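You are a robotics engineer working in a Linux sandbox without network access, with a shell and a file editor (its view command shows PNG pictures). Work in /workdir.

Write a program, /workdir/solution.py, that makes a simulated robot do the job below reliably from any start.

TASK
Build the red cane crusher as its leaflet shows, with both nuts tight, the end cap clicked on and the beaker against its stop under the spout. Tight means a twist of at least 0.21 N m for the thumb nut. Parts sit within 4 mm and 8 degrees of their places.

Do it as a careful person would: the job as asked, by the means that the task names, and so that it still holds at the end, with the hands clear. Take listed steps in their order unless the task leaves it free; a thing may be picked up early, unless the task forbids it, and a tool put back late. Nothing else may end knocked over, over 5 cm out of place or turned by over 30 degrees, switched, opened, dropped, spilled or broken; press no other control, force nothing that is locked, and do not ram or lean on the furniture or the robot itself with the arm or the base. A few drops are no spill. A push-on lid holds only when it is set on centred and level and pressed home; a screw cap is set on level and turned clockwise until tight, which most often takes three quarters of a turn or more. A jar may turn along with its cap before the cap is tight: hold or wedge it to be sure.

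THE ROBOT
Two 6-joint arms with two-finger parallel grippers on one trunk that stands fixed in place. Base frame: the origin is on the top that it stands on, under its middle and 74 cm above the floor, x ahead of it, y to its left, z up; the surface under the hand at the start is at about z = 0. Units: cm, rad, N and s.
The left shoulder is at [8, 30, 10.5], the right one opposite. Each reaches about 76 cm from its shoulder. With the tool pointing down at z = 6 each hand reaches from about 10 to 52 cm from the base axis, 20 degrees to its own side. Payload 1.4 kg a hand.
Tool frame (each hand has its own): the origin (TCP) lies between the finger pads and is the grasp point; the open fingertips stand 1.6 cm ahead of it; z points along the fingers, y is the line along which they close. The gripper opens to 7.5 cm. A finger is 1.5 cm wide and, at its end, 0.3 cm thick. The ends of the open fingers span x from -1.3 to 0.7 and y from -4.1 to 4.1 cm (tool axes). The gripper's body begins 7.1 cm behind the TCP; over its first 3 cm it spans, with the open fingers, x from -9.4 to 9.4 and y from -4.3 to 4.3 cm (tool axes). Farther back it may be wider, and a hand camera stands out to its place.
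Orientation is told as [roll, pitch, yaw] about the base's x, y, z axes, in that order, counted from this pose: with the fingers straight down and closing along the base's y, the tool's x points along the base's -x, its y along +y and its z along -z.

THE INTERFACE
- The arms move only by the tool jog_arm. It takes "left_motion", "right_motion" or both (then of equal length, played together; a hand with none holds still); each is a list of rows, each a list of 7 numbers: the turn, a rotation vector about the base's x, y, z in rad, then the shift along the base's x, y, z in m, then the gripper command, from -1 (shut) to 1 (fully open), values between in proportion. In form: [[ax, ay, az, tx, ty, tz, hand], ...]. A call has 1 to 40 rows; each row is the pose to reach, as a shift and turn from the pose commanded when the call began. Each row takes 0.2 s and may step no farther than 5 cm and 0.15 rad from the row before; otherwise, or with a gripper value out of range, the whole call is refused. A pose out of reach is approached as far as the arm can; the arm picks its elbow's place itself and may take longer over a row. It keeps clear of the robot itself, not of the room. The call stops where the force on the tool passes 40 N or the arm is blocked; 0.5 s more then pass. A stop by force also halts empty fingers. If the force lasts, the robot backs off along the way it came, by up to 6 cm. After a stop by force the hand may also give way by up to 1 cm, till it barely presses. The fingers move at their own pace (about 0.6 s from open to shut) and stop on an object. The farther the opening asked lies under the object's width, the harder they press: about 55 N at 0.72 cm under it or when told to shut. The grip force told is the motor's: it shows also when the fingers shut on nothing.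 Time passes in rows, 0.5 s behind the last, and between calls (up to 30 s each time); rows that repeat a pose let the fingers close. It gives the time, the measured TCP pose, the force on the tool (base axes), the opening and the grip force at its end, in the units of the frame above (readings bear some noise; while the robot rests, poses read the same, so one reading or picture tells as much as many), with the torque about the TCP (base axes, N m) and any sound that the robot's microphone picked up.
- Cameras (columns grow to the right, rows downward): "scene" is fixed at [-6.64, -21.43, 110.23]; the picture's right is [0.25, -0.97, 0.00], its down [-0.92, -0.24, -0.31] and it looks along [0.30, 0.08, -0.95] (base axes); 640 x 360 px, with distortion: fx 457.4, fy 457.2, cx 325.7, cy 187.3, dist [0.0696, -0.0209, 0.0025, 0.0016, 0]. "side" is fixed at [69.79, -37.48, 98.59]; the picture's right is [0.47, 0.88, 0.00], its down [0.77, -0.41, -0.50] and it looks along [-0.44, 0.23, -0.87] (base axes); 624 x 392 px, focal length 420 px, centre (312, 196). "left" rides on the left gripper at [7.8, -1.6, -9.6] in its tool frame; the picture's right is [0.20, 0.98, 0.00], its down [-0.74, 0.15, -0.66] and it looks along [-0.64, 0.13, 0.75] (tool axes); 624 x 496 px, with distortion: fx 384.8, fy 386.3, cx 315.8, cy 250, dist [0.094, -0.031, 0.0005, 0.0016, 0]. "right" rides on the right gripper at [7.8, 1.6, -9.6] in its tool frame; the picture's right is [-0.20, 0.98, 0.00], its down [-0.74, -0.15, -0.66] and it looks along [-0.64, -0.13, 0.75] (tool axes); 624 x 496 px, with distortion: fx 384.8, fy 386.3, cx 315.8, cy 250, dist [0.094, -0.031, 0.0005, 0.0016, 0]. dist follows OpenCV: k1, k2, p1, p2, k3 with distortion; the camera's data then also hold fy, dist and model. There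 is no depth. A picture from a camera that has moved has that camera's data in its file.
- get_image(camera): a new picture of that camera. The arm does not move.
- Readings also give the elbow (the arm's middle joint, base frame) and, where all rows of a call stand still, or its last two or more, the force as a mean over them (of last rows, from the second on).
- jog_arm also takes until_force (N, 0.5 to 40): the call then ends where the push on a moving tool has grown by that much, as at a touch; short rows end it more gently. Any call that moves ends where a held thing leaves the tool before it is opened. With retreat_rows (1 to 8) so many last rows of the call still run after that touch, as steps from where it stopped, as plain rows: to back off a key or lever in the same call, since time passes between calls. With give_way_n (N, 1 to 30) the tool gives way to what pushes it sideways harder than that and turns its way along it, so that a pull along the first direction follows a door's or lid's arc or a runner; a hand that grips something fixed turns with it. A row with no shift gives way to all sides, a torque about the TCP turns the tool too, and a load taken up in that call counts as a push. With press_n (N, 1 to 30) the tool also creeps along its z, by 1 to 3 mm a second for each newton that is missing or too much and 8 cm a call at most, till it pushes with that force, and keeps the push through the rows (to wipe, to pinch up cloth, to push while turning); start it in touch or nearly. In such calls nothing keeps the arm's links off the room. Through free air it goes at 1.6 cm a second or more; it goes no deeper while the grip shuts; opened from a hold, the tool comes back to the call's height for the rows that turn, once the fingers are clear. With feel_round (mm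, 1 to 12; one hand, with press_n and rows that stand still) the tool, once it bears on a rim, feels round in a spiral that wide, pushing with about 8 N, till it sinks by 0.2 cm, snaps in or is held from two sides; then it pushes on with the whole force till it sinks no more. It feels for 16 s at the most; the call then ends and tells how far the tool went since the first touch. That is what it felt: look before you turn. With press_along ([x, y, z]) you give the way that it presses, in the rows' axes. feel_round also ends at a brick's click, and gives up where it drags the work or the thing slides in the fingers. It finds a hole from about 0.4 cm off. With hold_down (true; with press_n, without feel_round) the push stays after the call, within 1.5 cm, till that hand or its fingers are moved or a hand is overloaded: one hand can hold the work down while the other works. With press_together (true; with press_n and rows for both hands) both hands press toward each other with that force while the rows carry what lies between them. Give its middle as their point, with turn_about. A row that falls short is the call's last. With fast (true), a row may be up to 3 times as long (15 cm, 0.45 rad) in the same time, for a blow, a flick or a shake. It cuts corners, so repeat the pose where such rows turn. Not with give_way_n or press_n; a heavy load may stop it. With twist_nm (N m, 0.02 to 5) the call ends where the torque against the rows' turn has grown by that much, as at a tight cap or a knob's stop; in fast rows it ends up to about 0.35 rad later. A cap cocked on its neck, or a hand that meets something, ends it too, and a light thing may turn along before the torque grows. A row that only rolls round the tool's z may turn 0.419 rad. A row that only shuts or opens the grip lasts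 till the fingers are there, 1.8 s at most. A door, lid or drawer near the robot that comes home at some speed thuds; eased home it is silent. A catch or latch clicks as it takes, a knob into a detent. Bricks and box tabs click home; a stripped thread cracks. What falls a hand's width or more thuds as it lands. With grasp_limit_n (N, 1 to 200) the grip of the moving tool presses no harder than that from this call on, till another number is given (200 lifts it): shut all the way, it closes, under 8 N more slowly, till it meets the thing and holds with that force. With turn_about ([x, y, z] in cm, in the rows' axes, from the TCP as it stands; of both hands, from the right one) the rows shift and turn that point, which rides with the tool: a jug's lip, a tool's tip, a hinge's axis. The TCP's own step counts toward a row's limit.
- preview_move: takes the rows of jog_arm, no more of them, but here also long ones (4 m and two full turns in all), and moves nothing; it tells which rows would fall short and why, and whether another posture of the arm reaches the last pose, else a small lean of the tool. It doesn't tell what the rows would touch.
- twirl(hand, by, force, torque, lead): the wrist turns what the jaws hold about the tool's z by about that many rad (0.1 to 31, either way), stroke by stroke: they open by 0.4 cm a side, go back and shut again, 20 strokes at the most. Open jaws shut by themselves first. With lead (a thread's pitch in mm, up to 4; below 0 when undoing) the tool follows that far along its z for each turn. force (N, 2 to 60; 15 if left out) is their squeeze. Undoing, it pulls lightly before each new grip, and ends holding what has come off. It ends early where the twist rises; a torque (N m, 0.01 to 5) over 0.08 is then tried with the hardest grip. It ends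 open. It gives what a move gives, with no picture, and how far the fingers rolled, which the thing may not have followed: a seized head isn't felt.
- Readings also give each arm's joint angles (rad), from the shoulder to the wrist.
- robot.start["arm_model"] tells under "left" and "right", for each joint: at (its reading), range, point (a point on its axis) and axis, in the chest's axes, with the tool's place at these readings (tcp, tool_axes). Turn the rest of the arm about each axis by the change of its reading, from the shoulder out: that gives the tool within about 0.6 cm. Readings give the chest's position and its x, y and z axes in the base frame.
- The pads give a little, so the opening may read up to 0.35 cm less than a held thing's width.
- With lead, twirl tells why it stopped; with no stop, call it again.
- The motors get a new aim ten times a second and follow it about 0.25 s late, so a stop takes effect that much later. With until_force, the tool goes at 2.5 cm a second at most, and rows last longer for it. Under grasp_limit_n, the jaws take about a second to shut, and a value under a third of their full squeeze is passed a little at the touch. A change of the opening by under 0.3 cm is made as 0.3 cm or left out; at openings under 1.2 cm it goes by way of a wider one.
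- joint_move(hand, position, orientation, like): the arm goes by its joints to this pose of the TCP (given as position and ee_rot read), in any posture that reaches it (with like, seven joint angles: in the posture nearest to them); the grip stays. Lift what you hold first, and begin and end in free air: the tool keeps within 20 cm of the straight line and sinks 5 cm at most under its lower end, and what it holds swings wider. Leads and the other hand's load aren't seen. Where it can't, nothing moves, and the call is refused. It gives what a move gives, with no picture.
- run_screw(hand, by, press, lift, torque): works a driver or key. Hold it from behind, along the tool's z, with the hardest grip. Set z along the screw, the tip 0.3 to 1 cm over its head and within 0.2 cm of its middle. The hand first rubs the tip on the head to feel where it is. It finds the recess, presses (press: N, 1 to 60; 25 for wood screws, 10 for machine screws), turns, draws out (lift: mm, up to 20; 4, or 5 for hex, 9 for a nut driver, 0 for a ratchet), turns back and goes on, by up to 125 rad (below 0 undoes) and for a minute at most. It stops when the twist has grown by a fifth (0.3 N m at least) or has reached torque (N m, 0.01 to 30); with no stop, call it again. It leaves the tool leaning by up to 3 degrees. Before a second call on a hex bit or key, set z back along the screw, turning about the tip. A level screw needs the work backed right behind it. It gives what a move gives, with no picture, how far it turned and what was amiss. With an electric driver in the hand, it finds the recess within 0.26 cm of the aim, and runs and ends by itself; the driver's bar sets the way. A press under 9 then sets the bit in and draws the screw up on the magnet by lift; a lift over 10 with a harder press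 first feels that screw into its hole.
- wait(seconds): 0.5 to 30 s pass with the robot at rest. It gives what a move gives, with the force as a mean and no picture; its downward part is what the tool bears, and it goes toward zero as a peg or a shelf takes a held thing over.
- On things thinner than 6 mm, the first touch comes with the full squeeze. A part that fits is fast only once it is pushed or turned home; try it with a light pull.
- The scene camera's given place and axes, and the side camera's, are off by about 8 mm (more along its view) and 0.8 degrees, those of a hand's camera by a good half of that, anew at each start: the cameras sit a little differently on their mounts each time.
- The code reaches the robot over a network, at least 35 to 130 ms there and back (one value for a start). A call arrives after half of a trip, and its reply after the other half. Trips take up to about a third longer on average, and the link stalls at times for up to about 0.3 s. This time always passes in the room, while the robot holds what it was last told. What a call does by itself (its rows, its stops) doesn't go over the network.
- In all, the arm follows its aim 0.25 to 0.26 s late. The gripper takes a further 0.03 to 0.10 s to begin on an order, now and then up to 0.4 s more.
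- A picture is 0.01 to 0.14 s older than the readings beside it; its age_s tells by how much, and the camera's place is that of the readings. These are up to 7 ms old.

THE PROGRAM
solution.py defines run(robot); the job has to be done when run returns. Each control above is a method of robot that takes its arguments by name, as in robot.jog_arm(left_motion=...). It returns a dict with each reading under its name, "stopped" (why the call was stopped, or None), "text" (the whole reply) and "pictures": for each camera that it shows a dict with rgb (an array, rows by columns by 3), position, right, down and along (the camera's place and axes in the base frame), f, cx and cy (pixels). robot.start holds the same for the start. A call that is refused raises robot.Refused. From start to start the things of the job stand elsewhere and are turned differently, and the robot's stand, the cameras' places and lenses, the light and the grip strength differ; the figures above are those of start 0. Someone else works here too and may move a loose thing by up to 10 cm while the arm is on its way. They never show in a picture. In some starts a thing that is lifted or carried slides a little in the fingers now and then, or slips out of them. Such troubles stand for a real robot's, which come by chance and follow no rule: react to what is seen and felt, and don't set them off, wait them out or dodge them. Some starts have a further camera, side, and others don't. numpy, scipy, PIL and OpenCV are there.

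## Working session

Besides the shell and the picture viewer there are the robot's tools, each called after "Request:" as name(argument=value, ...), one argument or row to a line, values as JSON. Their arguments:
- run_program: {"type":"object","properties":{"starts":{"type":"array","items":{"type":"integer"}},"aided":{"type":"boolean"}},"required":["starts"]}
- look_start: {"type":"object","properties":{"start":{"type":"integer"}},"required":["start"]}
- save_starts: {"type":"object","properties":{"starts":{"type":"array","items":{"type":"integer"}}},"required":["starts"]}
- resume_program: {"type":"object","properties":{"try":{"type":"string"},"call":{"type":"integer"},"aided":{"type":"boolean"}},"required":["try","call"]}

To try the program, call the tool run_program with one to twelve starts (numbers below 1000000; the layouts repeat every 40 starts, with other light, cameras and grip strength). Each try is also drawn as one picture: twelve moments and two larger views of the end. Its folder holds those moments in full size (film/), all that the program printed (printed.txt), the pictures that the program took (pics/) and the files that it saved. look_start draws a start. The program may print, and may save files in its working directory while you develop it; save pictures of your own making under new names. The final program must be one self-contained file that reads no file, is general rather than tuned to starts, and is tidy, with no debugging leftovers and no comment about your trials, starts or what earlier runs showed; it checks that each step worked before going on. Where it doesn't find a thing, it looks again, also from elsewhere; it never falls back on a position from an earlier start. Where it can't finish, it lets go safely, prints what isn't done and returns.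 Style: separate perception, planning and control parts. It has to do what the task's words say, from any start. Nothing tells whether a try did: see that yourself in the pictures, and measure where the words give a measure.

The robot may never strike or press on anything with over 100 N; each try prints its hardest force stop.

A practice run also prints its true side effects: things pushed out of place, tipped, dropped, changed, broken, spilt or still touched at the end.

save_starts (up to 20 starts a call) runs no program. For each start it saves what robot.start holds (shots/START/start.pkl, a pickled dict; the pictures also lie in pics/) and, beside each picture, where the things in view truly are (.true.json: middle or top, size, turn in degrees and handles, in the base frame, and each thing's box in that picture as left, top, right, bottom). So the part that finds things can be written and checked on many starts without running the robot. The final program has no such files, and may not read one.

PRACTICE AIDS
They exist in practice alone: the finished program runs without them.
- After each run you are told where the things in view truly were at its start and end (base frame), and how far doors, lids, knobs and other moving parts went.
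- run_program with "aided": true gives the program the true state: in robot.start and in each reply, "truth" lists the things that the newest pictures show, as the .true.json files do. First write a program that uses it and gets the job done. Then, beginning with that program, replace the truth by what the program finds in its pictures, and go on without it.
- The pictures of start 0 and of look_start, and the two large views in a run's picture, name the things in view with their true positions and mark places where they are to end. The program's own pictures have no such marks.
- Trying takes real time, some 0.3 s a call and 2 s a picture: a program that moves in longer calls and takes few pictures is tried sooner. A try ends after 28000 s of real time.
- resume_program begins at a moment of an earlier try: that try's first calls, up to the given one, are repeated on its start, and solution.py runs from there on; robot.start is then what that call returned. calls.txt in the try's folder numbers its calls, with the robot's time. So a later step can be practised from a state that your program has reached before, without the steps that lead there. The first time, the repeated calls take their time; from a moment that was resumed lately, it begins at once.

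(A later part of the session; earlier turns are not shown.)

```bash
cd /workdir && cat tmp/r6.txt 2>/dev/null | tail -30; ps aux | grep python | head; python3 dev/final.py /workdir/tmp/final_v2.py; awk 'length>120' tmp/final_v2.py; wc -l tmp/final_v2.py solution.py; diff solution.py tmp/final_v2.py
```

```text
102 old 14 / 14 z rms 0.221 max 0.47 fit 0.592 0.664 stray [0.07 0.12 0.13 0.1  0.05 0.03]
102 wide 14 / 14 z rms 0.050 max 0.10 fit 0.595 0.702 stray [0.08 0.13 0.12 0.09 0.06 0.04]
102 wider 14 / 14 z rms 0.050 max 0.10 fit 0.598 0.703 stray [0.08 0.13 0.12 0.09 0.06 0.04]
100 old 13 / 13 z rms 0.024 max 0.07 fit 0.569 0.762 stray [0.06 0.06 0.1  0.03 0.03 0.03]
100 wide 13 / 13 z rms 0.022 max 0.06 fit 0.569 0.763 stray [0.06 0.06 0.1  0.04 0.03 0.03]
100 wider 13 / 13 z rms 0.022 max 0.06 fit 0.569 0.763 stray [0.06 0.06 0.1  0.04 0.03 0.03]
101 old 16 / 16 z rms 0.054 max 0.11 fit 0.594 0.768 stray [0.1  0.09 0.14 0.05 0.05 0.04]
101 wide 16 / 16 z rms 0.054 max 0.11 fit 0.594 0.769 stray [0.08 0.1  0.14 0.05 0.04 0.04]
101 wider 16 / 16 z rms 0.054 max 0.12 fit 0.594 0.769 stray [0.07 0.1  0.13 0.05 0.04 0.04]
103 old 13 / 13 z rms 0.039 max 0.09 fit 0.609 0.814 stray [0.09 0.05 0.12 0.03 0.05 0.04]
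103 wide 13 / 13 z rms 0.023 max 0.05 fit 0.609 0.816 stray [0.07 0.05 0.12 0.03 0.05 0.04]
103 wider 13 / 13 z rms 0.024 max 0.05 fit 0.609 0.816 stray [0.07 0.05 0.12 0.03 0.05 0.04]
104 old 14 / 14 z rms 0.316 max 1.18 fit 0.617 0.799 stray [0.08 0.1  0.13 0.04 0.06 0.04]
104 wide 14 / 14 z rms 0.123 max 0.45 fit 0.618 0.798 stray [0.08 0.13 0.19 0.04 0.06 0.06]
104 wider 14 / 14 z rms 0.067 max 0.22 fit 0.618 0.801 stray [0.08 0.28 0.33 0.11 0.09 0.05]
107 old 15 / 15 z rms 0.030 max 0.10 fit 0.613 0.833 stray [0.08 0.07 0.1  0.03 0.06 0.05]
107 wide 15 / 15 z rms 0.029 max 0.09 fit 0.613 0.833 stray [0.1  0.08 0.1  0.03 0.08 0.05]
107 wider 15 / 15 z rms 0.028 max 0.09 fit 0.613 0.833 stray [0.08 0.08 0.11 0.03 0.07 0.04]
105 old 12 / 12 z rms 0.034 max 0.09 fit 0.598 0.782 stray [0.06 0.06 0.13 0.03 0.05 0.03]
105 wide 12 / 12 z rms 0.031 max 0.09 fit 0.597 0.782 stray [0.06 0.06 0.12 0.03 0.05 0.03]
105 wider 12 / 12 z rms 0.032 max 0.08 fit 0.597 0.783 stray [0.06 0.06 0.12 0.03 0.04 0.03]
106 old 16 / 16 z rms 0.097 max 0.24 fit 0.607 0.784 stray [0.08 0.07 0.15 0.06 0.06 0.07]
106 wide 16 / 16 z rms 0.044 max 0.10 fit 0.604 0.806 stray [0.07 0.06 0.14 0.04 0.05 0.03]
106 wider 16 / 16 z rms 0.045 max 0.10 fit 0.604 0.806 stray [0.08 0.06 0.14 0.04 0.05 0.04]
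108 old 16 / 16 z rms 0.033 max 0.06 fit 0.602 0.757 stray [0.08 0.13 0.14 0.08 0.05 0.06]
108 wide 16 / 16 z rms 0.030 max 0.06 fit 0.600 0.757 stray [0.08 0.1  0.15 0.06 0.06 0.04]
108 wider 16 / 16 z rms 0.032 max 0.05 fit 0.601 0.758 stray [0.07 0.09 0.15 0.06 0.05 0.03]
109 old 12 / 12 z rms 0.043 max 0.11 fit 0.618 0.802 stray [0.06 0.05 0.14 0.04 0.05 0.03]
109 wide 12 / 12 z rms 0.043 max 0.12 fit 0.619 0.803 stray [0.07 0.05 0.13 0.04 0.05 0.04]
109 wider 12 / 12 z rms 0.044 max 0.12 fit 0.619 0.803 stray [0.06 0.05 0.13 0.03 0.05 0.03]
agent    18190  0.0  0.0   4320  2676 ?        S    01:26   0:00 grep python
long 2246 121     blocking = [part for part in scene.loose(seat.kind) if seat.is_blocked(inverse(scene.base.frame.at) @ part.frame.at)]
3478 lines
    blocking = [part for part in scene.loose(seat.kind) if seat.is_blocked(inverse(scene.base.frame.at) @ part.frame.at)]
  3478 tmp/final_v2.py
  3438 solution.py
  6916 total
632a633,637
>     def is_blocked(self, at):
>         """Whether a part in a pose lies in the way into the seat."""
>         along, across = self.offset(at)
>         return across < 1.3 and -0.5 < along < self.gates[0] + 1
> 
1333c1338
< def grounded(scene, kind, at):
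---
> def grounded(scene, kind, at, within=0.35):
1339,1340c1344,1346
<     gap = min(corners[:, 2].min() - scene.levels(lowest, 6.0 if kind is PLATE else 1.5, lowest[2] + 0.5), key=abs)
<     return shifted(at, -gap * Z) if abs(gap) < 0.35 else at
---
>     levels = scene.levels(lowest, 6.0 if kind is PLATE else 1.5, lowest[2] + within + 0.15)
>     gap = min(corners[:, 2].min() - levels, key=abs)
>     return shifted(at, -gap * Z) if abs(gap) < within else at
1544a1551
>     floors = scene.floors(1.5 if part.kind is PLATE else 2.5)
1547c1554
<             and all(solid.distance(inside).min() > -0.1 for solid in scene.walls() + scene.floors(2.5))
---
>             and all(solid.distance(inside).min() > -0.1 for solid in scene.walls() + floors)
1642a1650,1656
> def straighten_rolls(scene):
>     """Sets each seated roll upright again that was followed to a greater lean than its seat allows."""
>     for roll in filter(None, map(scene.fitted, ROLL_SEATS)):
>         if norm((carry(roll.frame.at, 14 * Z) - roll.seat.place)[:2]) > 0.35:
>             roll.frame.at = roll.seat.at(0)
> 
> 
1645a1660
>     straighten_rolls(scene)
1685a1701,1711
> def find_askew(scene, bush, pictures):
>     """The best match of a bush that lies tilted in the mouth of its socket."""
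>     mouth, screens = carry(scene.base.frame.at, (*bush.seat.place[:2], SOCKET_TOP + 0.85)), scene.screens([bush])
>     shifts, bonus = lattice(*[np.arange(-0.6, 0.61, 0.1)] * 3), functools.partial(cover, BUSH, scene.wood)
>     tilts, ways = lattice(np.arange(20, 101, 20) * DEG, np.arange(12) * np.pi / 6).T
>     found = [seek(BUSH.shape, pose(mouth, turn) @ pose(-BUSH.shape.middle), pictures, shifts, screens, bonus)
>              for turn in rot(tilts[:, None] * heading(ways))]
>     starts = [polish(BUSH.shape, at, pictures, screens, bonus) for _, at in sorted(found, key=lambda f: -f[0])[:4]]
>     return max(judge(scene, BUSH, at, pictures, screens, doubt(6 * DEG, 0.4)) for at in starts)
> 
> 
1706a1733,1736
>     if fit < 0.6 and part.kind is BUSH and not part.seat.shaft:
>         match = find_askew(scene, part, pictures)
>         if match.fit > 0.75 and match.evidence > 60 and match.part.frame.at[2, 2] < np.cos(12 * DEG):
>             return inverse(base.at) @ match.part.frame.at
2214c2244
<     """The first leg of the easiest way to fill a seat."""
---
>     """The first leg of the easiest way to fill a seat; with the part that blocks it, if one does."""
2216c2246,2247
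<     for part in sorted(scene.loose(seat.kind),
---
>     blocking = [part for part in scene.loose(seat.kind) if seat.is_blocked(inverse(scene.base.frame.at) @ part.frame.at)]
>     for part in sorted(blocking or scene.loose(seat.kind),
2573,2574c2604,2611
<         if travel_between(self.drive.joints(hand), PARK) > 0.1:
<             self.go(hand, PARK, tidy=False)
---
>         """Swings an arm out of the way; with a load, only as far as the table is clear under it."""
>         goal = PARK
>         if hand in self.held:
>             postures = PARK + np.outer(np.arange(0, 1.7, 0.1), np.eye(6)[0])
>             aside = SIDE[hand] * (self.arms[hand].tool(postures) - self.scene.base.frame.at)[:, 1, 3]
>             goal = postures[np.argmax(aside < 50)]
>         if travel_between(self.drive.joints(hand), goal) > 0.1:
>             self.go(hand, goal, tidy=False)
2705c2742,2744
<         calibration.anchor([scene.base] + level, (3, 3, 2.5, 2, 1.6))
---
>         for part in level:
>             part.frame.at = grounded(scene, part.kind, part.frame.at, 0.6)
>         calibration.anchor([scene.base] + level, (6, 5, 4, 4, 4, 3, 3, 3, 2.5, 2, 1.6))
3072c3111,3112
<                 plain = not misses and norm(self.offset()[1]) < 0.35 and (seat.kind, gate) != (PLATE, seat.gates[-1])
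---
>                 plain = (self.watched and not misses and norm(self.offset()[1]) < 0.35
>                          and (seat.kind, gate) != (PLATE, seat.gates[-1]))
```

```bash
cd /workdir && grep -n "blocking = " -B4 -A6 src/h_plan.py
```

```text
247-
248-def plan_leg(arms, scene, seat):
249-    """The first leg of the easiest way to fill a seat; with the part that blocks it, if one does."""
250-    legs, trouble = [], Lost(f"no {seat.kind.name} is to be found")
251:    blocking = [part for part in scene.loose(seat.kind) if seat.is_blocked(inverse(scene.base.frame.at) @ part.frame.at)]
252-    for part in sorted(blocking or scene.loose(seat.kind),
253-                       key=lambda each: norm(each.middle() - scene.base.middle()) - 99 * each.frame.at[2, 2]):
254-        if not any(leg.effort < 4.5 for leg in legs):
255-            handling = Handling(arms, scene, part)
256-            try:
257-                legs.append(handling.first_leg(seat))
```

```bash
cd /workdir && python3 - <<'E'
p='src/h_plan.py'
s=open(p).read()
a="""    blocking = [part for part in scene.loose(seat.kind) if seat.is_blocked(inverse(scene.base.frame.at) @ part.frame.at)]
"""
b="""    to_base = inverse(scene.base.frame.at)
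    blocking = [part for part in scene.loose(seat.kind) if seat.is_blocked(to_base @ part.frame.at)]
"""
assert a in s
open(p,'w').write(s.replace(a,b))
E
python3 dev/final.py /workdir/solution.py && cp solution.py bak/final_v2.py && mkdir -p bak/src_ctx20a && cp src/*.py bak/src_ctx20a/ && python3 -c "
import importlib.util,sys
s=importlib.util.spec_from_file_location('s','solution.py');m=importlib.util.module_from_spec(s);s.loader.exec_module(m);print('ok',m.run)"; awk 'length>120' solution.py | wc -l; sed -n 2600,2616p solution.py; sed -n 3090,3135p solution.py
```

```text
3479 lines
ok <function run at 0x7fd9a9b491c0>
0
    def space(self, hand, *openings, without=()):
        return Space(self.arms[hand], self.riding(hand, *openings), self.scene.solids(without) + self.unseen,
                     self.balls(OTHER[hand]), self.floor)

    def park(self, hand):
        """Swings an arm out of the way; with a load, only as far as the table is clear under it."""
        goal = PARK
        if hand in self.held:
            postures = PARK + np.outer(np.arange(0, 1.7, 0.1), np.eye(6)[0])
            aside = SIDE[hand] * (self.arms[hand].tool(postures) - self.scene.base.frame.at)[:, 1, 3]
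            goal = postures[np.argmax(aside < 50)]
        if travel_between(self.drive.joints(hand), goal) > 0.1:
            self.go(hand, goal, tidy=False)

    def make_room(self, hand, postures):
        """Parks the other arm if it stands near any of the postures."""
        near = Space(self.arms[hand], self.riding(hand), [], self.balls(OTHER[hand]), floor=-99)
        """Draws the part back from a gate and moves it on to a distance from its seat, shifted aside."""
        drive, hand = self.drive, self.hand
        up = drive.line(hand, shifted(self.seated, aside + self.run_up(gate) * self.out), step=0.7)
        down = drive.line(hand, shifted(self.seated, aside + distance * self.out), self.arm.tool(up[-1]), 0.5)
        drive.play(hand, [*up, up[-1], *down])

    def enter(self, gate):
        """Gets the part past one of its seat's gates. After a miss it aims anew, and then a little round about."""
        drive, hand, seat, aside = self.drive, self.hand, self.seat, np.zeros(3)
        low = max(gate - 0.7, seat.drop - 0.2)
        if gate != seat.gates[0]:
            self.slide(gate + 0.5)
        for misses in range(7):
            if misses or gate == seat.gates[0] or seat.kind in (GEAR, PLATE):
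                self.measure(gate)
            if misses:
                self.peck(gate, gate + 0.3, 0 * Z)
                aside = 0.15 * (misses > 1) * np.cross(heading(2.5 * misses), self.out) - 0.7 * self.offset()[1]
            self.peck(gate, low, aside)
            if gate - 0.35 <= self.offset()[0] < gate - 0.05:
                drive.reach(hand, shifted(self.seated, aside + (low - 0.35) * self.out), 2.5)
            if self.offset()[0] < gate - 0.35:
                plain = (self.watched and not misses and norm(self.offset()[1]) < 0.35
                         and (seat.kind, gate) != (PLATE, seat.gates[-1]))
                if plain or self.measure(gate) < gate - 0.15 and norm(self.offset()[1]) < 0.6:
                    return
            drive.reach(hand, shifted(drive.tool(hand), max(gate + 0.4 - self.offset()[0], 0.2) * self.out), 3.5)
        raise Trouble(f"the {seat.kind.name} does not go in")

    def insert(self):
        """Brings the part into its seat and lets it go. If it does not go in, it is drawn back."""
        worker, seat = self.worker, self.seat
        self.arrive()
        self.drive.sounds.clear()
        try:
            for gate in seat.gates:
                self.enter(gate)
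            self.slide(seat.drop - 0.25)
            if seat.kind is CAP and not self.drive.snapped():
                self.press()
            elif seat.kind is PLATE:
                self.settle()
            elif seat.kind in ROLLS and self.offset()[0] > 0.5:
                raise Trouble(f"the {seat.kind.name} does not sink into its bush")
        except Trouble as trouble:
            if worker.holds(self.hand):
```

```bash
cd /workdir && grep -n "^PARK" -A1 solution.py; python3 - <<'E'
import importlib.util,sys,pickle,numpy as np,glob
s=importlib.util.spec_from_file_location('s','solution.py');m=importlib.util.module_from_spec(s);s.loader.exec_module(m)
st=pickle.load(open(sorted(glob.glob('shots/*/start.pkl'))[0],'rb'))
import inspect
print(inspect.signature(m.Arm.__init__))
print(inspect.getsource(m.Arm.__init__))
print(inspect.getsource(m.Arm.tool))
print(inspect.getsource(m.Drive.joints))
E
```

```text
217:PARK = np.array([-1.1, -0.3, 1.25, 1.4, 1.57, 0.0])
218-TOOL_DOWN = np.diag([-1.0, 1.0, -1.0])
(self, hand)
    def __init__(self, hand):
        self.hand, self.side, self.values = hand, SIDE[hand], self.EXPECTED.copy()
        self.axes = np.array([-self.side * Z, Y, Y, Y, -self.side * X, -self.side * Z])
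        self.start_afresh()

    def tool(self, q):
        return self.frames(q)[..., 6, :, :]
Traceback (most recent call last):
  File "<stdin>", line 8, in <module>
AttributeError: module 's' has no attribute 'Drive'. Did you mean: 'Driver'?
```

Request:
run_program(
  starts=[110,111,112,113,114,115,116,117,118,119],
)

```text
start 110: the program ran to its end; ended at 1973 s after 972 calls; force stops 0; side effects: none; picture: runs/045_start110/film.png
truly, at the start (base frame, cm): crusher base middle [26.8, 3.7, 9.3], turned -92.0 degrees; juice beaker middle [27.6, 22.8, 3.6], turned 102.0 degrees; brass bush middle [35.0, 35.1, 2.1], turned 109.0 degrees; brass bush middle [35.4, 42.7, 2.1], turned 179.0 degrees; brass bush middle [43.2, 15.6, 0.9], turned 89.0 degrees; brass bush middle [23.6, 39.2, 2.1], turned 0.0 degrees; brass bush middle [43.1, 29.8, 2.1], turned 35.0 degrees; brass bush middle [37.9, 20.8, 2.1], turned 81.0 degrees; long roll middle [30.3, 57.4, 2.2], turned 177.0 degrees; short roll middle [43.0, 45.5, 6.9], turned -124.0 degrees; short roll middle [8.7, 48.6, 2.2], turned -105.0 degrees; spacer sleeve middle [30.8, -34.7, 5.4], turned -93.0 degrees; spacer sleeve middle [30.4, -40.5, 5.4], turned -93.0 degrees; top plate middle [38.5, -29.9, 2.6], turned -93.0 degrees; gear middle [24.7, -14.6, 2.1], turned -105.0 degrees; gear middle [24.6, -28.1, 2.2], turned -93.0 degrees
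truly, at the end (base frame, cm): crusher base middle [26.8, 3.7, 9.3], turned -92.0 degrees; juice beaker middle [21.2, 3.9, 4.2], turned -123.0 degrees; brass bush middle [28.5, 6.8, 9.1], turned 30.0 degrees; brass bush middle [28.3, 0.6, 16.9], turned 127.0 degrees; brass bush middle [28.5, 6.8, 16.9], turned 168.0 degrees; brass bush middle [31.8, 3.6, 16.9], turned -31.0 degrees; brass bush middle [28.3, 0.5, 9.1], turned -32.0 degrees; brass bush middle [31.7, 3.5, 9.1], turned 60.0 degrees; long roll middle [31.7, 3.5, 15.6], turned 37.0 degrees; short roll middle [28.3, 0.5, 14.1], turned 151.0 degrees; short roll middle [28.5, 6.8, 14.1], turned 68.0 degrees; spacer sleeve middle [30.3, 11.8, 12.1], turned -34.0 degrees; spacer sleeve middle [29.8, -4.6, 12.1], turned -76.0 degrees; top plate middle [30.0, 3.6, 16.7], turned -92.0 degrees; gear middle [28.3, 0.5, 18.8], turned -116.0 degrees; gear middle [28.5, 6.7, 18.8], turned -107.0 degrees

start 111: the program ran to its end; ended at 2443 s after 1133 calls; force stops 2, the hardest at 46 N; side effects: none; picture: runs/045_start111/film.png
truly, at the start (base frame, cm): crusher base middle [23.0, -6.2, 9.3], turned 17.0 degrees; juice beaker middle [24.4, 13.0, 3.6], turned 177.0 degrees; brass bush middle [16.0, 29.3, 1.1], turned 95.0 degrees; brass bush middle [24.4, 35.3, 2.1], turned -58.0 degrees; brass bush middle [24.0, 28.3, 2.1], turned -165.0 degrees; brass bush middle [31.9, 11.3, 2.1], turned 152.0 degrees; brass bush middle [15.7, 14.5, 1.2], turned 91.0 degrees; brass bush middle [28.1, 19.0, 2.1], turned 26.0 degrees; long roll middle [16.2, 9.4, 7.2], turned 175.0 degrees; short roll middle [31.3, 26.7, 6.9], turned 49.0 degrees; short roll middle [35.1, 45.8, 2.1], turned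 -179.0 degrees; spacer sleeve middle [33.6, -43.1, 5.4], turned -93.0 degrees; spacer sleeve middle [33.3, -48.9, 5.4], turned -93.0 degrees; top plate middle [41.4, -38.3, 2.6], turned -93.0 degrees; gear middle [28.9, -24.1, 2.2], turned 7.0 degrees; gear middle [18.6, -48.2, 2.2], turned -109.0 degrees
truly, at the end (base frame, cm): crusher base middle [23.0, -6.2, 9.3], turned 17.0 degrees; juice beaker middle [24.7, -11.6, 4.2], turned -72.0 degrees; brass bush middle [19.6, -5.5, 16.9], turned -165.0 degrees; brass bush middle [21.7, -1.4, 16.9], turned -80.0 degrees; brass bush middle [19.6, -5.5, 9.1], turned 54.0 degrees; brass bush middle [21.6, -1.5, 9.1], turned 126.0 degrees; brass bush middle [25.6, -3.7, 16.9], turned -77.0 degrees; brass bush middle [25.6, -3.7, 9.1], turned -1.0 degrees; long roll middle [21.6, -1.5, 15.6], turned 161.0 degrees; short roll middle [25.5, -3.7, 14.1], turned 15.0 degrees; short roll middle [19.6, -5.5, 14.1], turned -122.0 degrees; spacer sleeve middle [14.3, -5.5, 12.1], turned -26.0 degrees; spacer sleeve middle [30.0, -0.6, 12.1], turned -8.0 degrees; top plate middle [22.1, -3.1, 16.7], turned 17.0 degrees; gear middle [21.7, -1.4, 18.8], turned -15.0 degrees; gear middle [25.6, -3.7, 18.8], turned 57.0 degrees

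start 112: the program ran to its end; ended at 2224 s after 1092 calls; force stops 0; side effects: none; picture: runs/045_start112/film.png
truly, at the start (base frame, cm): crusher base middle [23.5, 11.4, 9.3], turned 172.0 degrees; juice beaker middle [28.6, 32.9, 3.6], turned 27.0 degrees; brass bush middle [17.3, 54.7, 2.1], turned 88.0 degrees; brass bush middle [17.6, 32.0, 2.1], turned -33.0 degrees; brass bush middle [19.8, 37.2, 2.1], turned -124.0 degrees; brass bush middle [18.6, 42.6, 2.1], turned -39.0 degrees; brass bush middle [38.0, 55.2, 2.1], turned -6.0 degrees; brass bush middle [23.2, 51.8, 2.1], turned 49.0 degrees; long roll middle [50.9, 44.1, 2.1], turned 104.0 degrees; short roll middle [29.1, 49.6, 6.9], turned -88.0 degrees; short roll middle [35.1, 43.4, 6.9], turned 173.0 degrees; spacer sleeve middle [33.2, -22.7, 5.4], turned -94.0 degrees; spacer sleeve middle [32.8, -28.5, 5.4], turned -94.0 degrees; top plate middle [41.1, -18.0, 2.6], turned -94.0 degrees; gear middle [29.2, -9.3, 2.2], turned -6.0 degrees; gear middle [27.2, -16.0, 2.2], turned -94.0 degrees
truly, at the end (base frame, cm): crusher base middle [23.5, 11.4, 9.3], turned 172.0 degrees; juice beaker middle [24.3, 17.0, 4.2], turned -28.0 degrees; brass bush middle [20.3, 10.2, 16.9], turned 14.0 degrees; brass bush middle [23.0, 6.7, 9.1], turned -53.0 degrees; brass bush middle [20.2, 10.2, 9.1], turned 106.0 degrees; brass bush middle [26.4, 9.4, 9.1], turned -46.0 degrees; brass bush middle [26.4, 9.4, 16.9], turned -98.0 degrees; brass bush middle [23.0, 6.7, 16.9], turned -125.0 degrees; long roll middle [23.0, 6.6, 15.6], turned -100.0 degrees; short roll middle [26.4, 9.3, 14.1], turned -174.0 degrees; short roll middle [20.2, 10.2, 14.1], turned 92.0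 degrees; spacer sleeve middle [31.2, 7.2, 12.1], turned -13.0 degrees; spacer sleeve middle [15.0, 9.4, 12.1], turned 23.0 degrees; top plate middle [23.2, 8.2, 16.7], turned 172.0 degrees; gear middle [23.0, 6.7, 18.8], turned 56.0 degrees; gear middle [20.2, 10.2, 18.8], turned -86.0 degrees

start 113: the program ran to its end; ended at 1995 s after 1010 calls; force stops 0; side effects: none; picture: runs/045_start113/film.png
truly, at the start (base frame, cm): crusher base middle [23.7, 2.9, 9.3], turned 101.0 degrees; juice beaker middle [31.6, 21.4, 3.6], turned -134.0 degrees; brass bush middle [18.3, 28.1, 2.1], turned -90.0 degrees; brass bush middle [29.0, 51.2, 0.9], turned -155.0 degrees; brass bush middle [41.7, 51.4, 0.9], turned 110.0 degrees; brass bush middle [44.8, 37.3, 2.1], turned 173.0 degrees; brass bush middle [33.6, 33.0, 2.1], turned 88.0 degrees; brass bush middle [42.7, 19.6, 2.1], turned 174.0 degrees; long roll middle [40.0, 33.5, 8.6], turned -90.0 degrees; short roll middle [22.9, 35.4, 6.9], turned -30.0 degrees; short roll middle [40.0, 25.0, 7.1], turned -90.0 degrees; spacer sleeve middle [33.4, -35.3, 5.4], turned -93.0 degrees; spacer sleeve middle [33.1, -41.1, 5.4], turned -93.0 degrees; top plate middle [41.1, -30.6, 2.6], turned -93.0 degrees; gear middle [27.7, -20.3, 2.2], turned -93.0 degrees; gear middle [27.2, -28.8, 2.2], turned -93.0 degrees
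truly, at the end (base frame, cm): crusher base middle [23.7, 2.9, 9.3], turned 101.0 degrees; juice beaker middle [29.2, 3.9, 4.2], turned -170.0 degrees; brass bush middle [21.5, 5.6, 9.1], turned -167.0 degrees; brass bush middle [21.5, 5.7, 16.9], turned 96.0 degrees; brass bush middle [18.9, 2.0, 16.9], turned 79.0 degrees; brass bush middle [22.8, -0.5, 9.1], turned 23.0 degrees; brass bush middle [18.9, 2.0, 9.1], turned 152.0 degrees; long roll middle [18.9, 2.0, 15.6], turned -156.0 degrees; short roll middle [22.7, -0.5, 14.1], turned -101.0 degrees; short roll middle [21.5, 5.6, 14.1], turned -125.0 degrees; spacer sleeve middle [22.2, -5.7, 12.1], turned 8.0 degrees; spacer sleeve middle [19.0, 10.4, 12.1], turned -68.0 degrees; top plate middle [20.6, 2.3, 16.7], turned 101.0 degrees; gear middle [18.9, 2.1, 18.8], turned -83.0 degrees; gear middle [21.5, 5.6, 18.8], turned -93.0 degrees; gear middle [22.7, -0.5, 18.8], turned 94.0 degrees

start 114: the program ran to its end; ended at 2218 s after 1016 calls; force stops 0; side effects: none; picture: runs/045_start114/film.png
truly, at the start (base frame, cm): crusher base middle [26.5, -6.7, 9.3], turned 90.0 degrees; juice beaker middle [25.0, 11.5, 3.6], turned -138.0 degrees; brass bush middle [37.4, 18.0, 2.1], turned 143.0 degrees; brass bush middle [29.5, 22.1, 2.1], turned 152.0 degrees; brass bush middle [17.7, 12.1, 2.1], turned 12.0 degrees; brass bush middle [30.8, 31.3, 2.1], turned 73.0 degrees; brass bush middle [20.9, 22.9, 2.1], turned 122.0 degrees; brass bush middle [32.3, 15.1, 2.1], turned -175.0 degrees; long roll middle [33.8, 33.1, 3.3], turned 33.0 degrees; short roll middle [35.1, 41.4, 2.5], turned -159.0 degrees; short roll middle [42.5, 10.6, 6.9], turned -47.0 degrees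; spacer sleeve middle [33.0, -43.0, 5.4], turned -88.0 degrees; spacer sleeve middle [33.1, -48.8, 5.4], turned -88.0 degrees; top plate middle [40.3, -37.5, 2.6], turned -88.0 degrees; gear middle [19.6, -51.4, 2.2], turned 79.0 degrees; gear middle [26.3, -37.0, 2.2], turned -88.0 degrees
truly, at the end (base frame, cm): crusher base middle [26.5, -6.7, 9.3], turned 90.0 degrees; juice beaker middle [32.2, -6.7, 4.2], turned -4.0 degrees; brass bush middle [24.9, -9.8, 9.1], turned 140.0 degrees; brass bush middle [21.7, -6.8, 16.9], turned 164.0 degrees; brass bush middle [21.6, -6.8, 9.1], turned 0.0 degrees; brass bush middle [24.9, -9.8, 16.9], turned 65.0 degrees; brass bush middle [25.0, -3.7, 16.9], turned 144.0 degrees; brass bush middle [24.9, -3.7, 9.1], turned 149.0 degrees; long roll middle [21.6, -6.8, 15.6], turned -165.0 degrees; short roll middle [24.9, -9.8, 14.1], turned -130.0 degrees; short roll middle [24.9, -3.7, 14.1], turned -81.0 degrees; spacer sleeve middle [23.2, -14.9, 12.1], turned -48.0 degrees; spacer sleeve middle [23.3, 1.4, 12.1], turned 15.0 degrees; top plate middle [23.4, -6.8, 16.7], turned 90.0 degrees; gear middle [24.9, -9.7, 18.8], turned -97.0 degrees; gear middle [24.9, -3.7, 18.8], turned -82.0 degrees

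start 115: the program ran to its end; ended at 1960 s after 938 calls; force stops 0; side effects: none; picture: runs/045_start115/film.png
truly, at the start (base frame, cm): crusher base middle [30.0, 13.2, 9.3], turned -22.0 degrees; juice beaker middle [32.8, 33.3, 3.6], turned 85.0 degrees; brass bush middle [16.8, 58.4, 0.9], turned -111.0 degrees; brass bush middle [40.4, 31.6, 2.1], turned -169.0 degrees; brass bush middle [17.6, 49.2, 2.1], turned 104.0 degrees; brass bush middle [25.6, 53.8, 2.1], turned 171.0 degrees; brass bush middle [23.7, 30.0, 2.1], turned 52.0 degrees; brass bush middle [34.9, 39.0, 2.1], turned -170.0 degrees; long roll middle [25.5, 38.0, 8.4], turned 35.0 degrees; short roll middle [40.0, 52.0, 7.1], turned -90.0 degrees; short roll middle [16.2, 33.7, 5.7], turned -83.0 degrees; spacer sleeve middle [31.3, -24.2, 5.4], turned -96.0 degrees; spacer sleeve middle [30.7, -29.9, 5.4], turned -96.0 degrees; top plate middle [39.4, -19.8, 2.6], turned -96.0 degrees; gear middle [26.5, -8.8, 2.2], turned -96.0 degrees; gear middle [25.6, -17.3, 2.2], turned -96.0 degrees
truly, at the end (base frame, cm): crusher base middle [30.0, 13.2, 9.3], turned -22.0 degrees; juice beaker middle [27.9, 8.0, 4.2], turned 172.0 degrees; brass bush middle [27.8, 15.9, 16.9], turned 78.0 degrees; brass bush middle [33.4, 13.5, 9.1], turned 149.0 degrees; brass bush middle [31.8, 17.8, 16.9], turned 90.0 degrees; brass bush middle [33.4, 13.5, 16.9], turned 110.0 degrees; brass bush middle [31.8, 17.8, 9.1], turned 105.0 degrees; brass bush middle [27.8, 15.9, 9.1], turned -22.0 degrees; long roll middle [31.8, 17.8, 15.6], turned -9.0 degrees; short roll middle [33.5, 13.5, 14.1], turned 153.0 degrees; short roll middle [27.8, 15.9, 14.1], turned 68.0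 degrees; spacer sleeve middle [38.8, 13.1, 12.1], turned -79.0 degrees; spacer sleeve middle [23.6, 19.2, 12.1], turned -77.0 degrees; top plate middle [31.2, 16.2, 16.7], turned -22.0 degrees; gear middle [31.8, 17.8, 18.8], turned -45.0 degrees; gear middle [33.5, 13.6, 18.8], turned -72.0 degrees

start 116: the program ran to its end; ended at 2489 s after 1175 calls; force stops 0; side effects: none; picture: runs/045_start116/film.png
truly, at the start (base frame, cm): crusher base middle [28.5, 12.6, 9.3], turned -5.0 degrees; juice beaker middle [33.2, 35.4, 3.6], turned -110.0 degrees; brass bush middle [18.0, 61.3, 0.9], turned 21.0 degrees; brass bush middle [30.1, 56.1, 2.1], turned -85.0 degrees; brass bush middle [28.7, 44.7, 2.1], turned -150.0 degrees; brass bush middle [25.0, 56.8, 2.1], turned -3.0 degrees; brass bush middle [35.3, 29.7, 2.1], turned -87.0 degrees; brass bush middle [35.0, 55.0, 2.1], turned 91.0 degrees; long roll middle [34.5, 44.9, 8.4], turned 164.0 degrees; short roll middle [54.6, 50.4, 2.4], turned -89.0 degrees; short roll middle [17.2, 38.9, 6.9], turned -112.0 degrees; spacer sleeve middle [33.5, -22.7, 5.4], turned -90.0 degrees; spacer sleeve middle [33.5, -28.5, 5.4], turned -90.0 degrees; top plate middle [41.0, -17.5, 2.6], turned -90.0 degrees; gear middle [18.7, -2.7, 1.9], turned 87.0 degrees; gear middle [25.4, -14.0, 2.2], turned 96.0 degrees
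truly, at the end (base frame, cm): crusher base middle [28.5, 12.6, 9.3], turned -5.0 degrees; juice beaker middle [28.0, 7.0, 4.2], turned -105.0 degrees; brass bush middle [25.5, 14.4, 16.9], turned 88.0 degrees; brass bush middle [28.9, 17.3, 16.9], turned 172.0 degrees; brass bush middle [31.8, 13.8, 16.9], turned -118.0 degrees; brass bush middle [28.9, 17.3, 9.1], turned -67.0 degrees; brass bush middle [25.5, 14.4, 9.1], turned 13.0 degrees; long roll middle [28.9, 17.3, 15.6], turned 131.0 degrees; short roll middle [25.5, 14.4, 14.1], turned 26.0 degrees; short roll middle [31.7, 13.8, 14.1], turned 129.0 degrees; spacer sleeve middle [20.6, 16.4, 12.1], turned 5.0 degrees; spacer sleeve middle [36.9, 15.0, 12.1], turned -88.0 degrees; top plate middle [28.7, 15.7, 16.7], turned -5.0 degrees; gear middle [31.7, 13.8, 18.8], turned 28.0 degrees; gear middle [28.9, 17.3, 18.8], turned 155.0 degrees; gear middle [25.5, 14.4, 18.8], turned -56.0 degrees

start 117: the program ran to its end; ended at 3293 s after 1289 calls; force stops 0; side effects: none; picture: runs/045_start117/film.png
truly, at the start (base frame, cm): crusher base middle [29.7, 22.1, 9.3], turned -93.0 degrees; juice beaker middle [28.0, 38.2, 3.2], turned 77.0 degrees; brass bush middle [26.3, 46.8, 2.1], turned 147.0 degrees; brass bush middle [21.5, 54.7, 2.1], turned 26.0 degrees; brass bush middle [31.7, 59.8, 2.1], turned -70.0 degrees; brass bush middle [41.7, 35.0, 0.9], turned -128.0 degrees; brass bush middle [30.0, 68.5, 0.9], turned -2.0 degrees; brass bush middle [27.7, 54.7, 2.1], turned -92.0 degrees; long roll middle [19.6, 42.8, 8.4], turned 5.0 degrees; short roll middle [16.0, 60.5, 5.7], turned 118.0 degrees; short roll middle [34.1, 76.0, 2.2], turned -173.0 degrees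; spacer sleeve middle [34.4, -12.5, 5.4], turned -86.0 degrees; spacer sleeve middle [34.8, -18.3, 5.4], turned -86.0 degrees; top plate middle [41.5, -6.7, 2.6], turned -86.0 degrees; gear middle [26.8, 4.7, 2.2], turned 88.0 degrees; gear middle [27.4, -6.8, 2.2], turned -86.0 degrees
truly, at the end (base frame, cm): 
Stopped: the short roll has fallen from its seat. Not done: short roll, short roll, sleeve, sleeve, top plate, bush, bush, bush, thumb nut, thumb nut, gear, gear, gear, crank, end cap, beaker

start 118: the program ran to its end; ended at 2679 s after 1234 calls; force stops 0; side effects: none; picture: runs/045_start118/film.png
truly, at the start (base frame, cm): crusher base middle [31.4, 2.8, 9.3], turned -105.0 degrees; juice beaker middle [29.7, 22.6, 3.6], turned 122.0 degrees; brass bush middle [20.2, 24.9, 2.1], turned 87.0 degrees; brass bush middle [35.0, 43.7, 2.1], turned 165.0 degrees; brass bush middle [24.3, 36.5, 2.1], turned 71.0 degrees; brass bush middle [37.5, 21.9, 2.1], turned -22.0 degrees; brass bush middle [32.5, 30.4, 2.1], turned -117.0 degrees; brass bush middle [31.2, 52.2, 0.9], turned 93.0 degrees; long roll middle [40.0, 33.5, 8.6], turned -90.0 degrees; short roll middle [23.4, 46.1, 6.9], turned -28.0 degrees; short roll middle [54.5, 44.6, 2.4], turned -90.0 degrees; spacer sleeve middle [34.3, -33.3, 5.4], turned -91.0 degrees; spacer sleeve middle [34.2, -39.1, 5.4], turned -91.0 degrees; top plate middle [41.9, -28.2, 2.6], turned -91.0 degrees; gear middle [28.1, -18.5, 2.2], turned -91.0 degrees; gear middle [18.8, -33.4, 2.2], turned 19.0 degrees
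truly, at the end (base frame, cm): crusher base middle [31.4, 2.8, 9.3], turned -105.0 degrees; juice beaker middle [25.9, 4.3, 4.2], turned 94.0 degrees; brass bush middle [32.1, -0.5, 9.1], turned -29.0 degrees; brass bush middle [32.1, -0.5, 16.9], turned 23.0 degrees; brass bush middle [36.1, 1.6, 16.9], turned 72.0 degrees; brass bush middle [36.1, 1.6, 9.1], turned -91.0 degrees; brass bush middle [33.8, 5.4, 9.1], turned 165.0 degrees; brass bush middle [33.8, 5.3, 16.9], turned -90.0 degrees; long roll middle [36.1, 1.6, 15.6], turned -138.0 degrees; short roll middle [32.1, -0.5, 14.1], turned -133.0 degrees; short roll middle [33.8, 5.4, 14.1], turned -14.0 degrees; spacer sleeve middle [36.6, 9.9, 12.1], turned 87.0 degrees; spacer sleeve middle [32.4, -5.9, 12.1], turned 6.0 degrees; top plate middle [34.5, 2.0, 16.7], turned -105.0 degrees; gear middle [36.1, 1.6, 18.8], turned -98.0 degrees; gear middle [33.8, 5.3, 18.8], turned -92.0 degrees

start 119: the program did not end by itself; ended at 182 s after 100 calls; force stops 0; side effects: none; picture: runs/045_start119/film.png
truly, at the start (base frame, cm): crusher base middle [27.8, 3.5, 9.3], turned -158.0 degrees; juice beaker middle [22.2, 20.8, 3.6], turned -171.0 degrees; brass bush middle [17.1, 34.0, 2.1], turned 137.0 degrees; brass bush middle [42.9, 46.7, 1.1], turned 81.0 degrees; brass bush middle [33.1, 20.3, 2.1], turned -151.0 degrees; brass bush middle [40.9, 30.1, 2.1], turned -174.0 degrees; brass bush middle [16.4, 21.6, 2.1], turned 87.0 degrees; brass bush middle [43.8, 24.7, 2.1], turned 11.0 degrees; long roll middle [34.7, 28.3, 8.4], turned 125.0 degrees; short roll middle [30.3, 55.7, 2.1], turned -172.0 degrees; short roll middle [22.3, 28.1, 6.9], turned -150.0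 degrees; spacer sleeve middle [34.5, -31.3, 5.4], turned -85.0 degrees; spacer sleeve middle [34.9, -37.1, 5.4], turned -85.0 degrees; top plate middle [41.5, -25.5, 2.6], turned -85.0 degrees; gear middle [26.8, -17.2, 2.2], turned -85.0 degrees; gear middle [26.2, -31.1, 2.2], turned -136.0 degrees
truly, at the end (base frame, cm): crusher base middle [27.8, 3.5, 9.3], turned -158.0 degrees; juice beaker middle [22.2, 20.8, 3.6], turned -171.0 degrees; brass bush middle [17.1, 34.0, 2.1], turned 137.0 degrees; brass bush middle [42.9, 46.7, 1.1], turned 81.0 degrees; brass bush middle [33.1, 20.3, 2.1], turned -151.0 degrees; brass bush middle [40.9, 30.1, 2.1], turned -174.0 degrees; brass bush middle [16.4, 21.6, 2.1], turned 87.0 degrees; brass bush middle [43.8, 24.7, 2.1], turned 11.0 degrees; long roll middle [34.7, 28.3, 8.4], turned 125.0 degrees; short roll middle [30.3, 55.7, 2.1], turned -172.0 degrees; short roll middle [22.3, 28.1, 6.9], turned -150.0 degrees; spacer sleeve middle [34.5, -31.3, 5.4], turned -85.0 degrees; spacer sleeve middle [34.9, -37.1, 5.4], turned -85.0 degrees; top plate middle [41.5, -25.5, 2.6], turned -85.0 degrees; gear middle [26.8, -17.2, 2.2], turned -85.0 degrees; gear middle [26.2, -31.1, 2.2], turned -136.0 degrees
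```

```bash
cd /workdir; for s in 110 111 112 113 114 115 116 117 118 119; do echo "== $s $(wc -l < runs/045_start$s/calls.txt)"; cat runs/045_start$s/printed.txt | tail -20; done; ls -la runs/045_start119; tail -8 runs/045_start119/calls.txt | cut -c1-300; ls -la --time-style=full-iso runs/045_start119/pics | tail -5
```

```text
== 110 972
== 111 1133
== 112 1092
== 113 1010
== 114 1016
== 115 938
== 116 1175
== 117 1289
Stopped: the short roll has fallen from its seat. Not done: short roll, short roll, sleeve, sleeve, top plate, bush, bush, bush, thumb nut, thumb nut, gear, gear, gear, crank, end cap, beaker
== 118 1234
== 119 100
total 1516
drwxr-xr-x   4 agent agent    4096 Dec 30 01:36 .
drwxr-xr-x 178 agent agent    4096 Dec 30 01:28 ..
-rw-r--r--   1 agent agent    1929 Jan  1  1970 calls.txt
drwxr-xr-x   2 agent agent    4096 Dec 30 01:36 film
-rw-r--r--   1 agent agent 1343987 Jan  1  1970 film.png
drwxr-xr-x   2 agent agent    4096 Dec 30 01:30 pics
-rw-r--r--   1 agent agent       0 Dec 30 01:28 printed.txt
-rw-r--r--   1 agent agent  183514 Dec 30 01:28 solution.py
93 170.0 s get_image
94 171.3 s jog_arm
95 171.3 s get_image
96 176.2 s jog_arm
97 176.3 s get_image
98 180.8 s jog_arm
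99 181.8 s jog_arm
100 181.9 s get_image
-rw-r--r-- 1 agent agent 427195 1970-01-01 00:00:00.000000000 +0000 117_left.png
-rw-r--r-- 1 agent agent    271 1970-01-01 00:00:00.000000000 +0000 119_left.json
-rw-r--r-- 1 agent agent 482353 1970-01-01 00:00:00.000000000 +0000 119_left.png
-rw-r--r-- 1 agent agent    267 1970-01-01 00:00:00.000000000 +0000 123_left.json
-rw-r--r-- 1 agent agent 471423 1970-01-01 00:00:00.000000000 +0000 123_left.png
```

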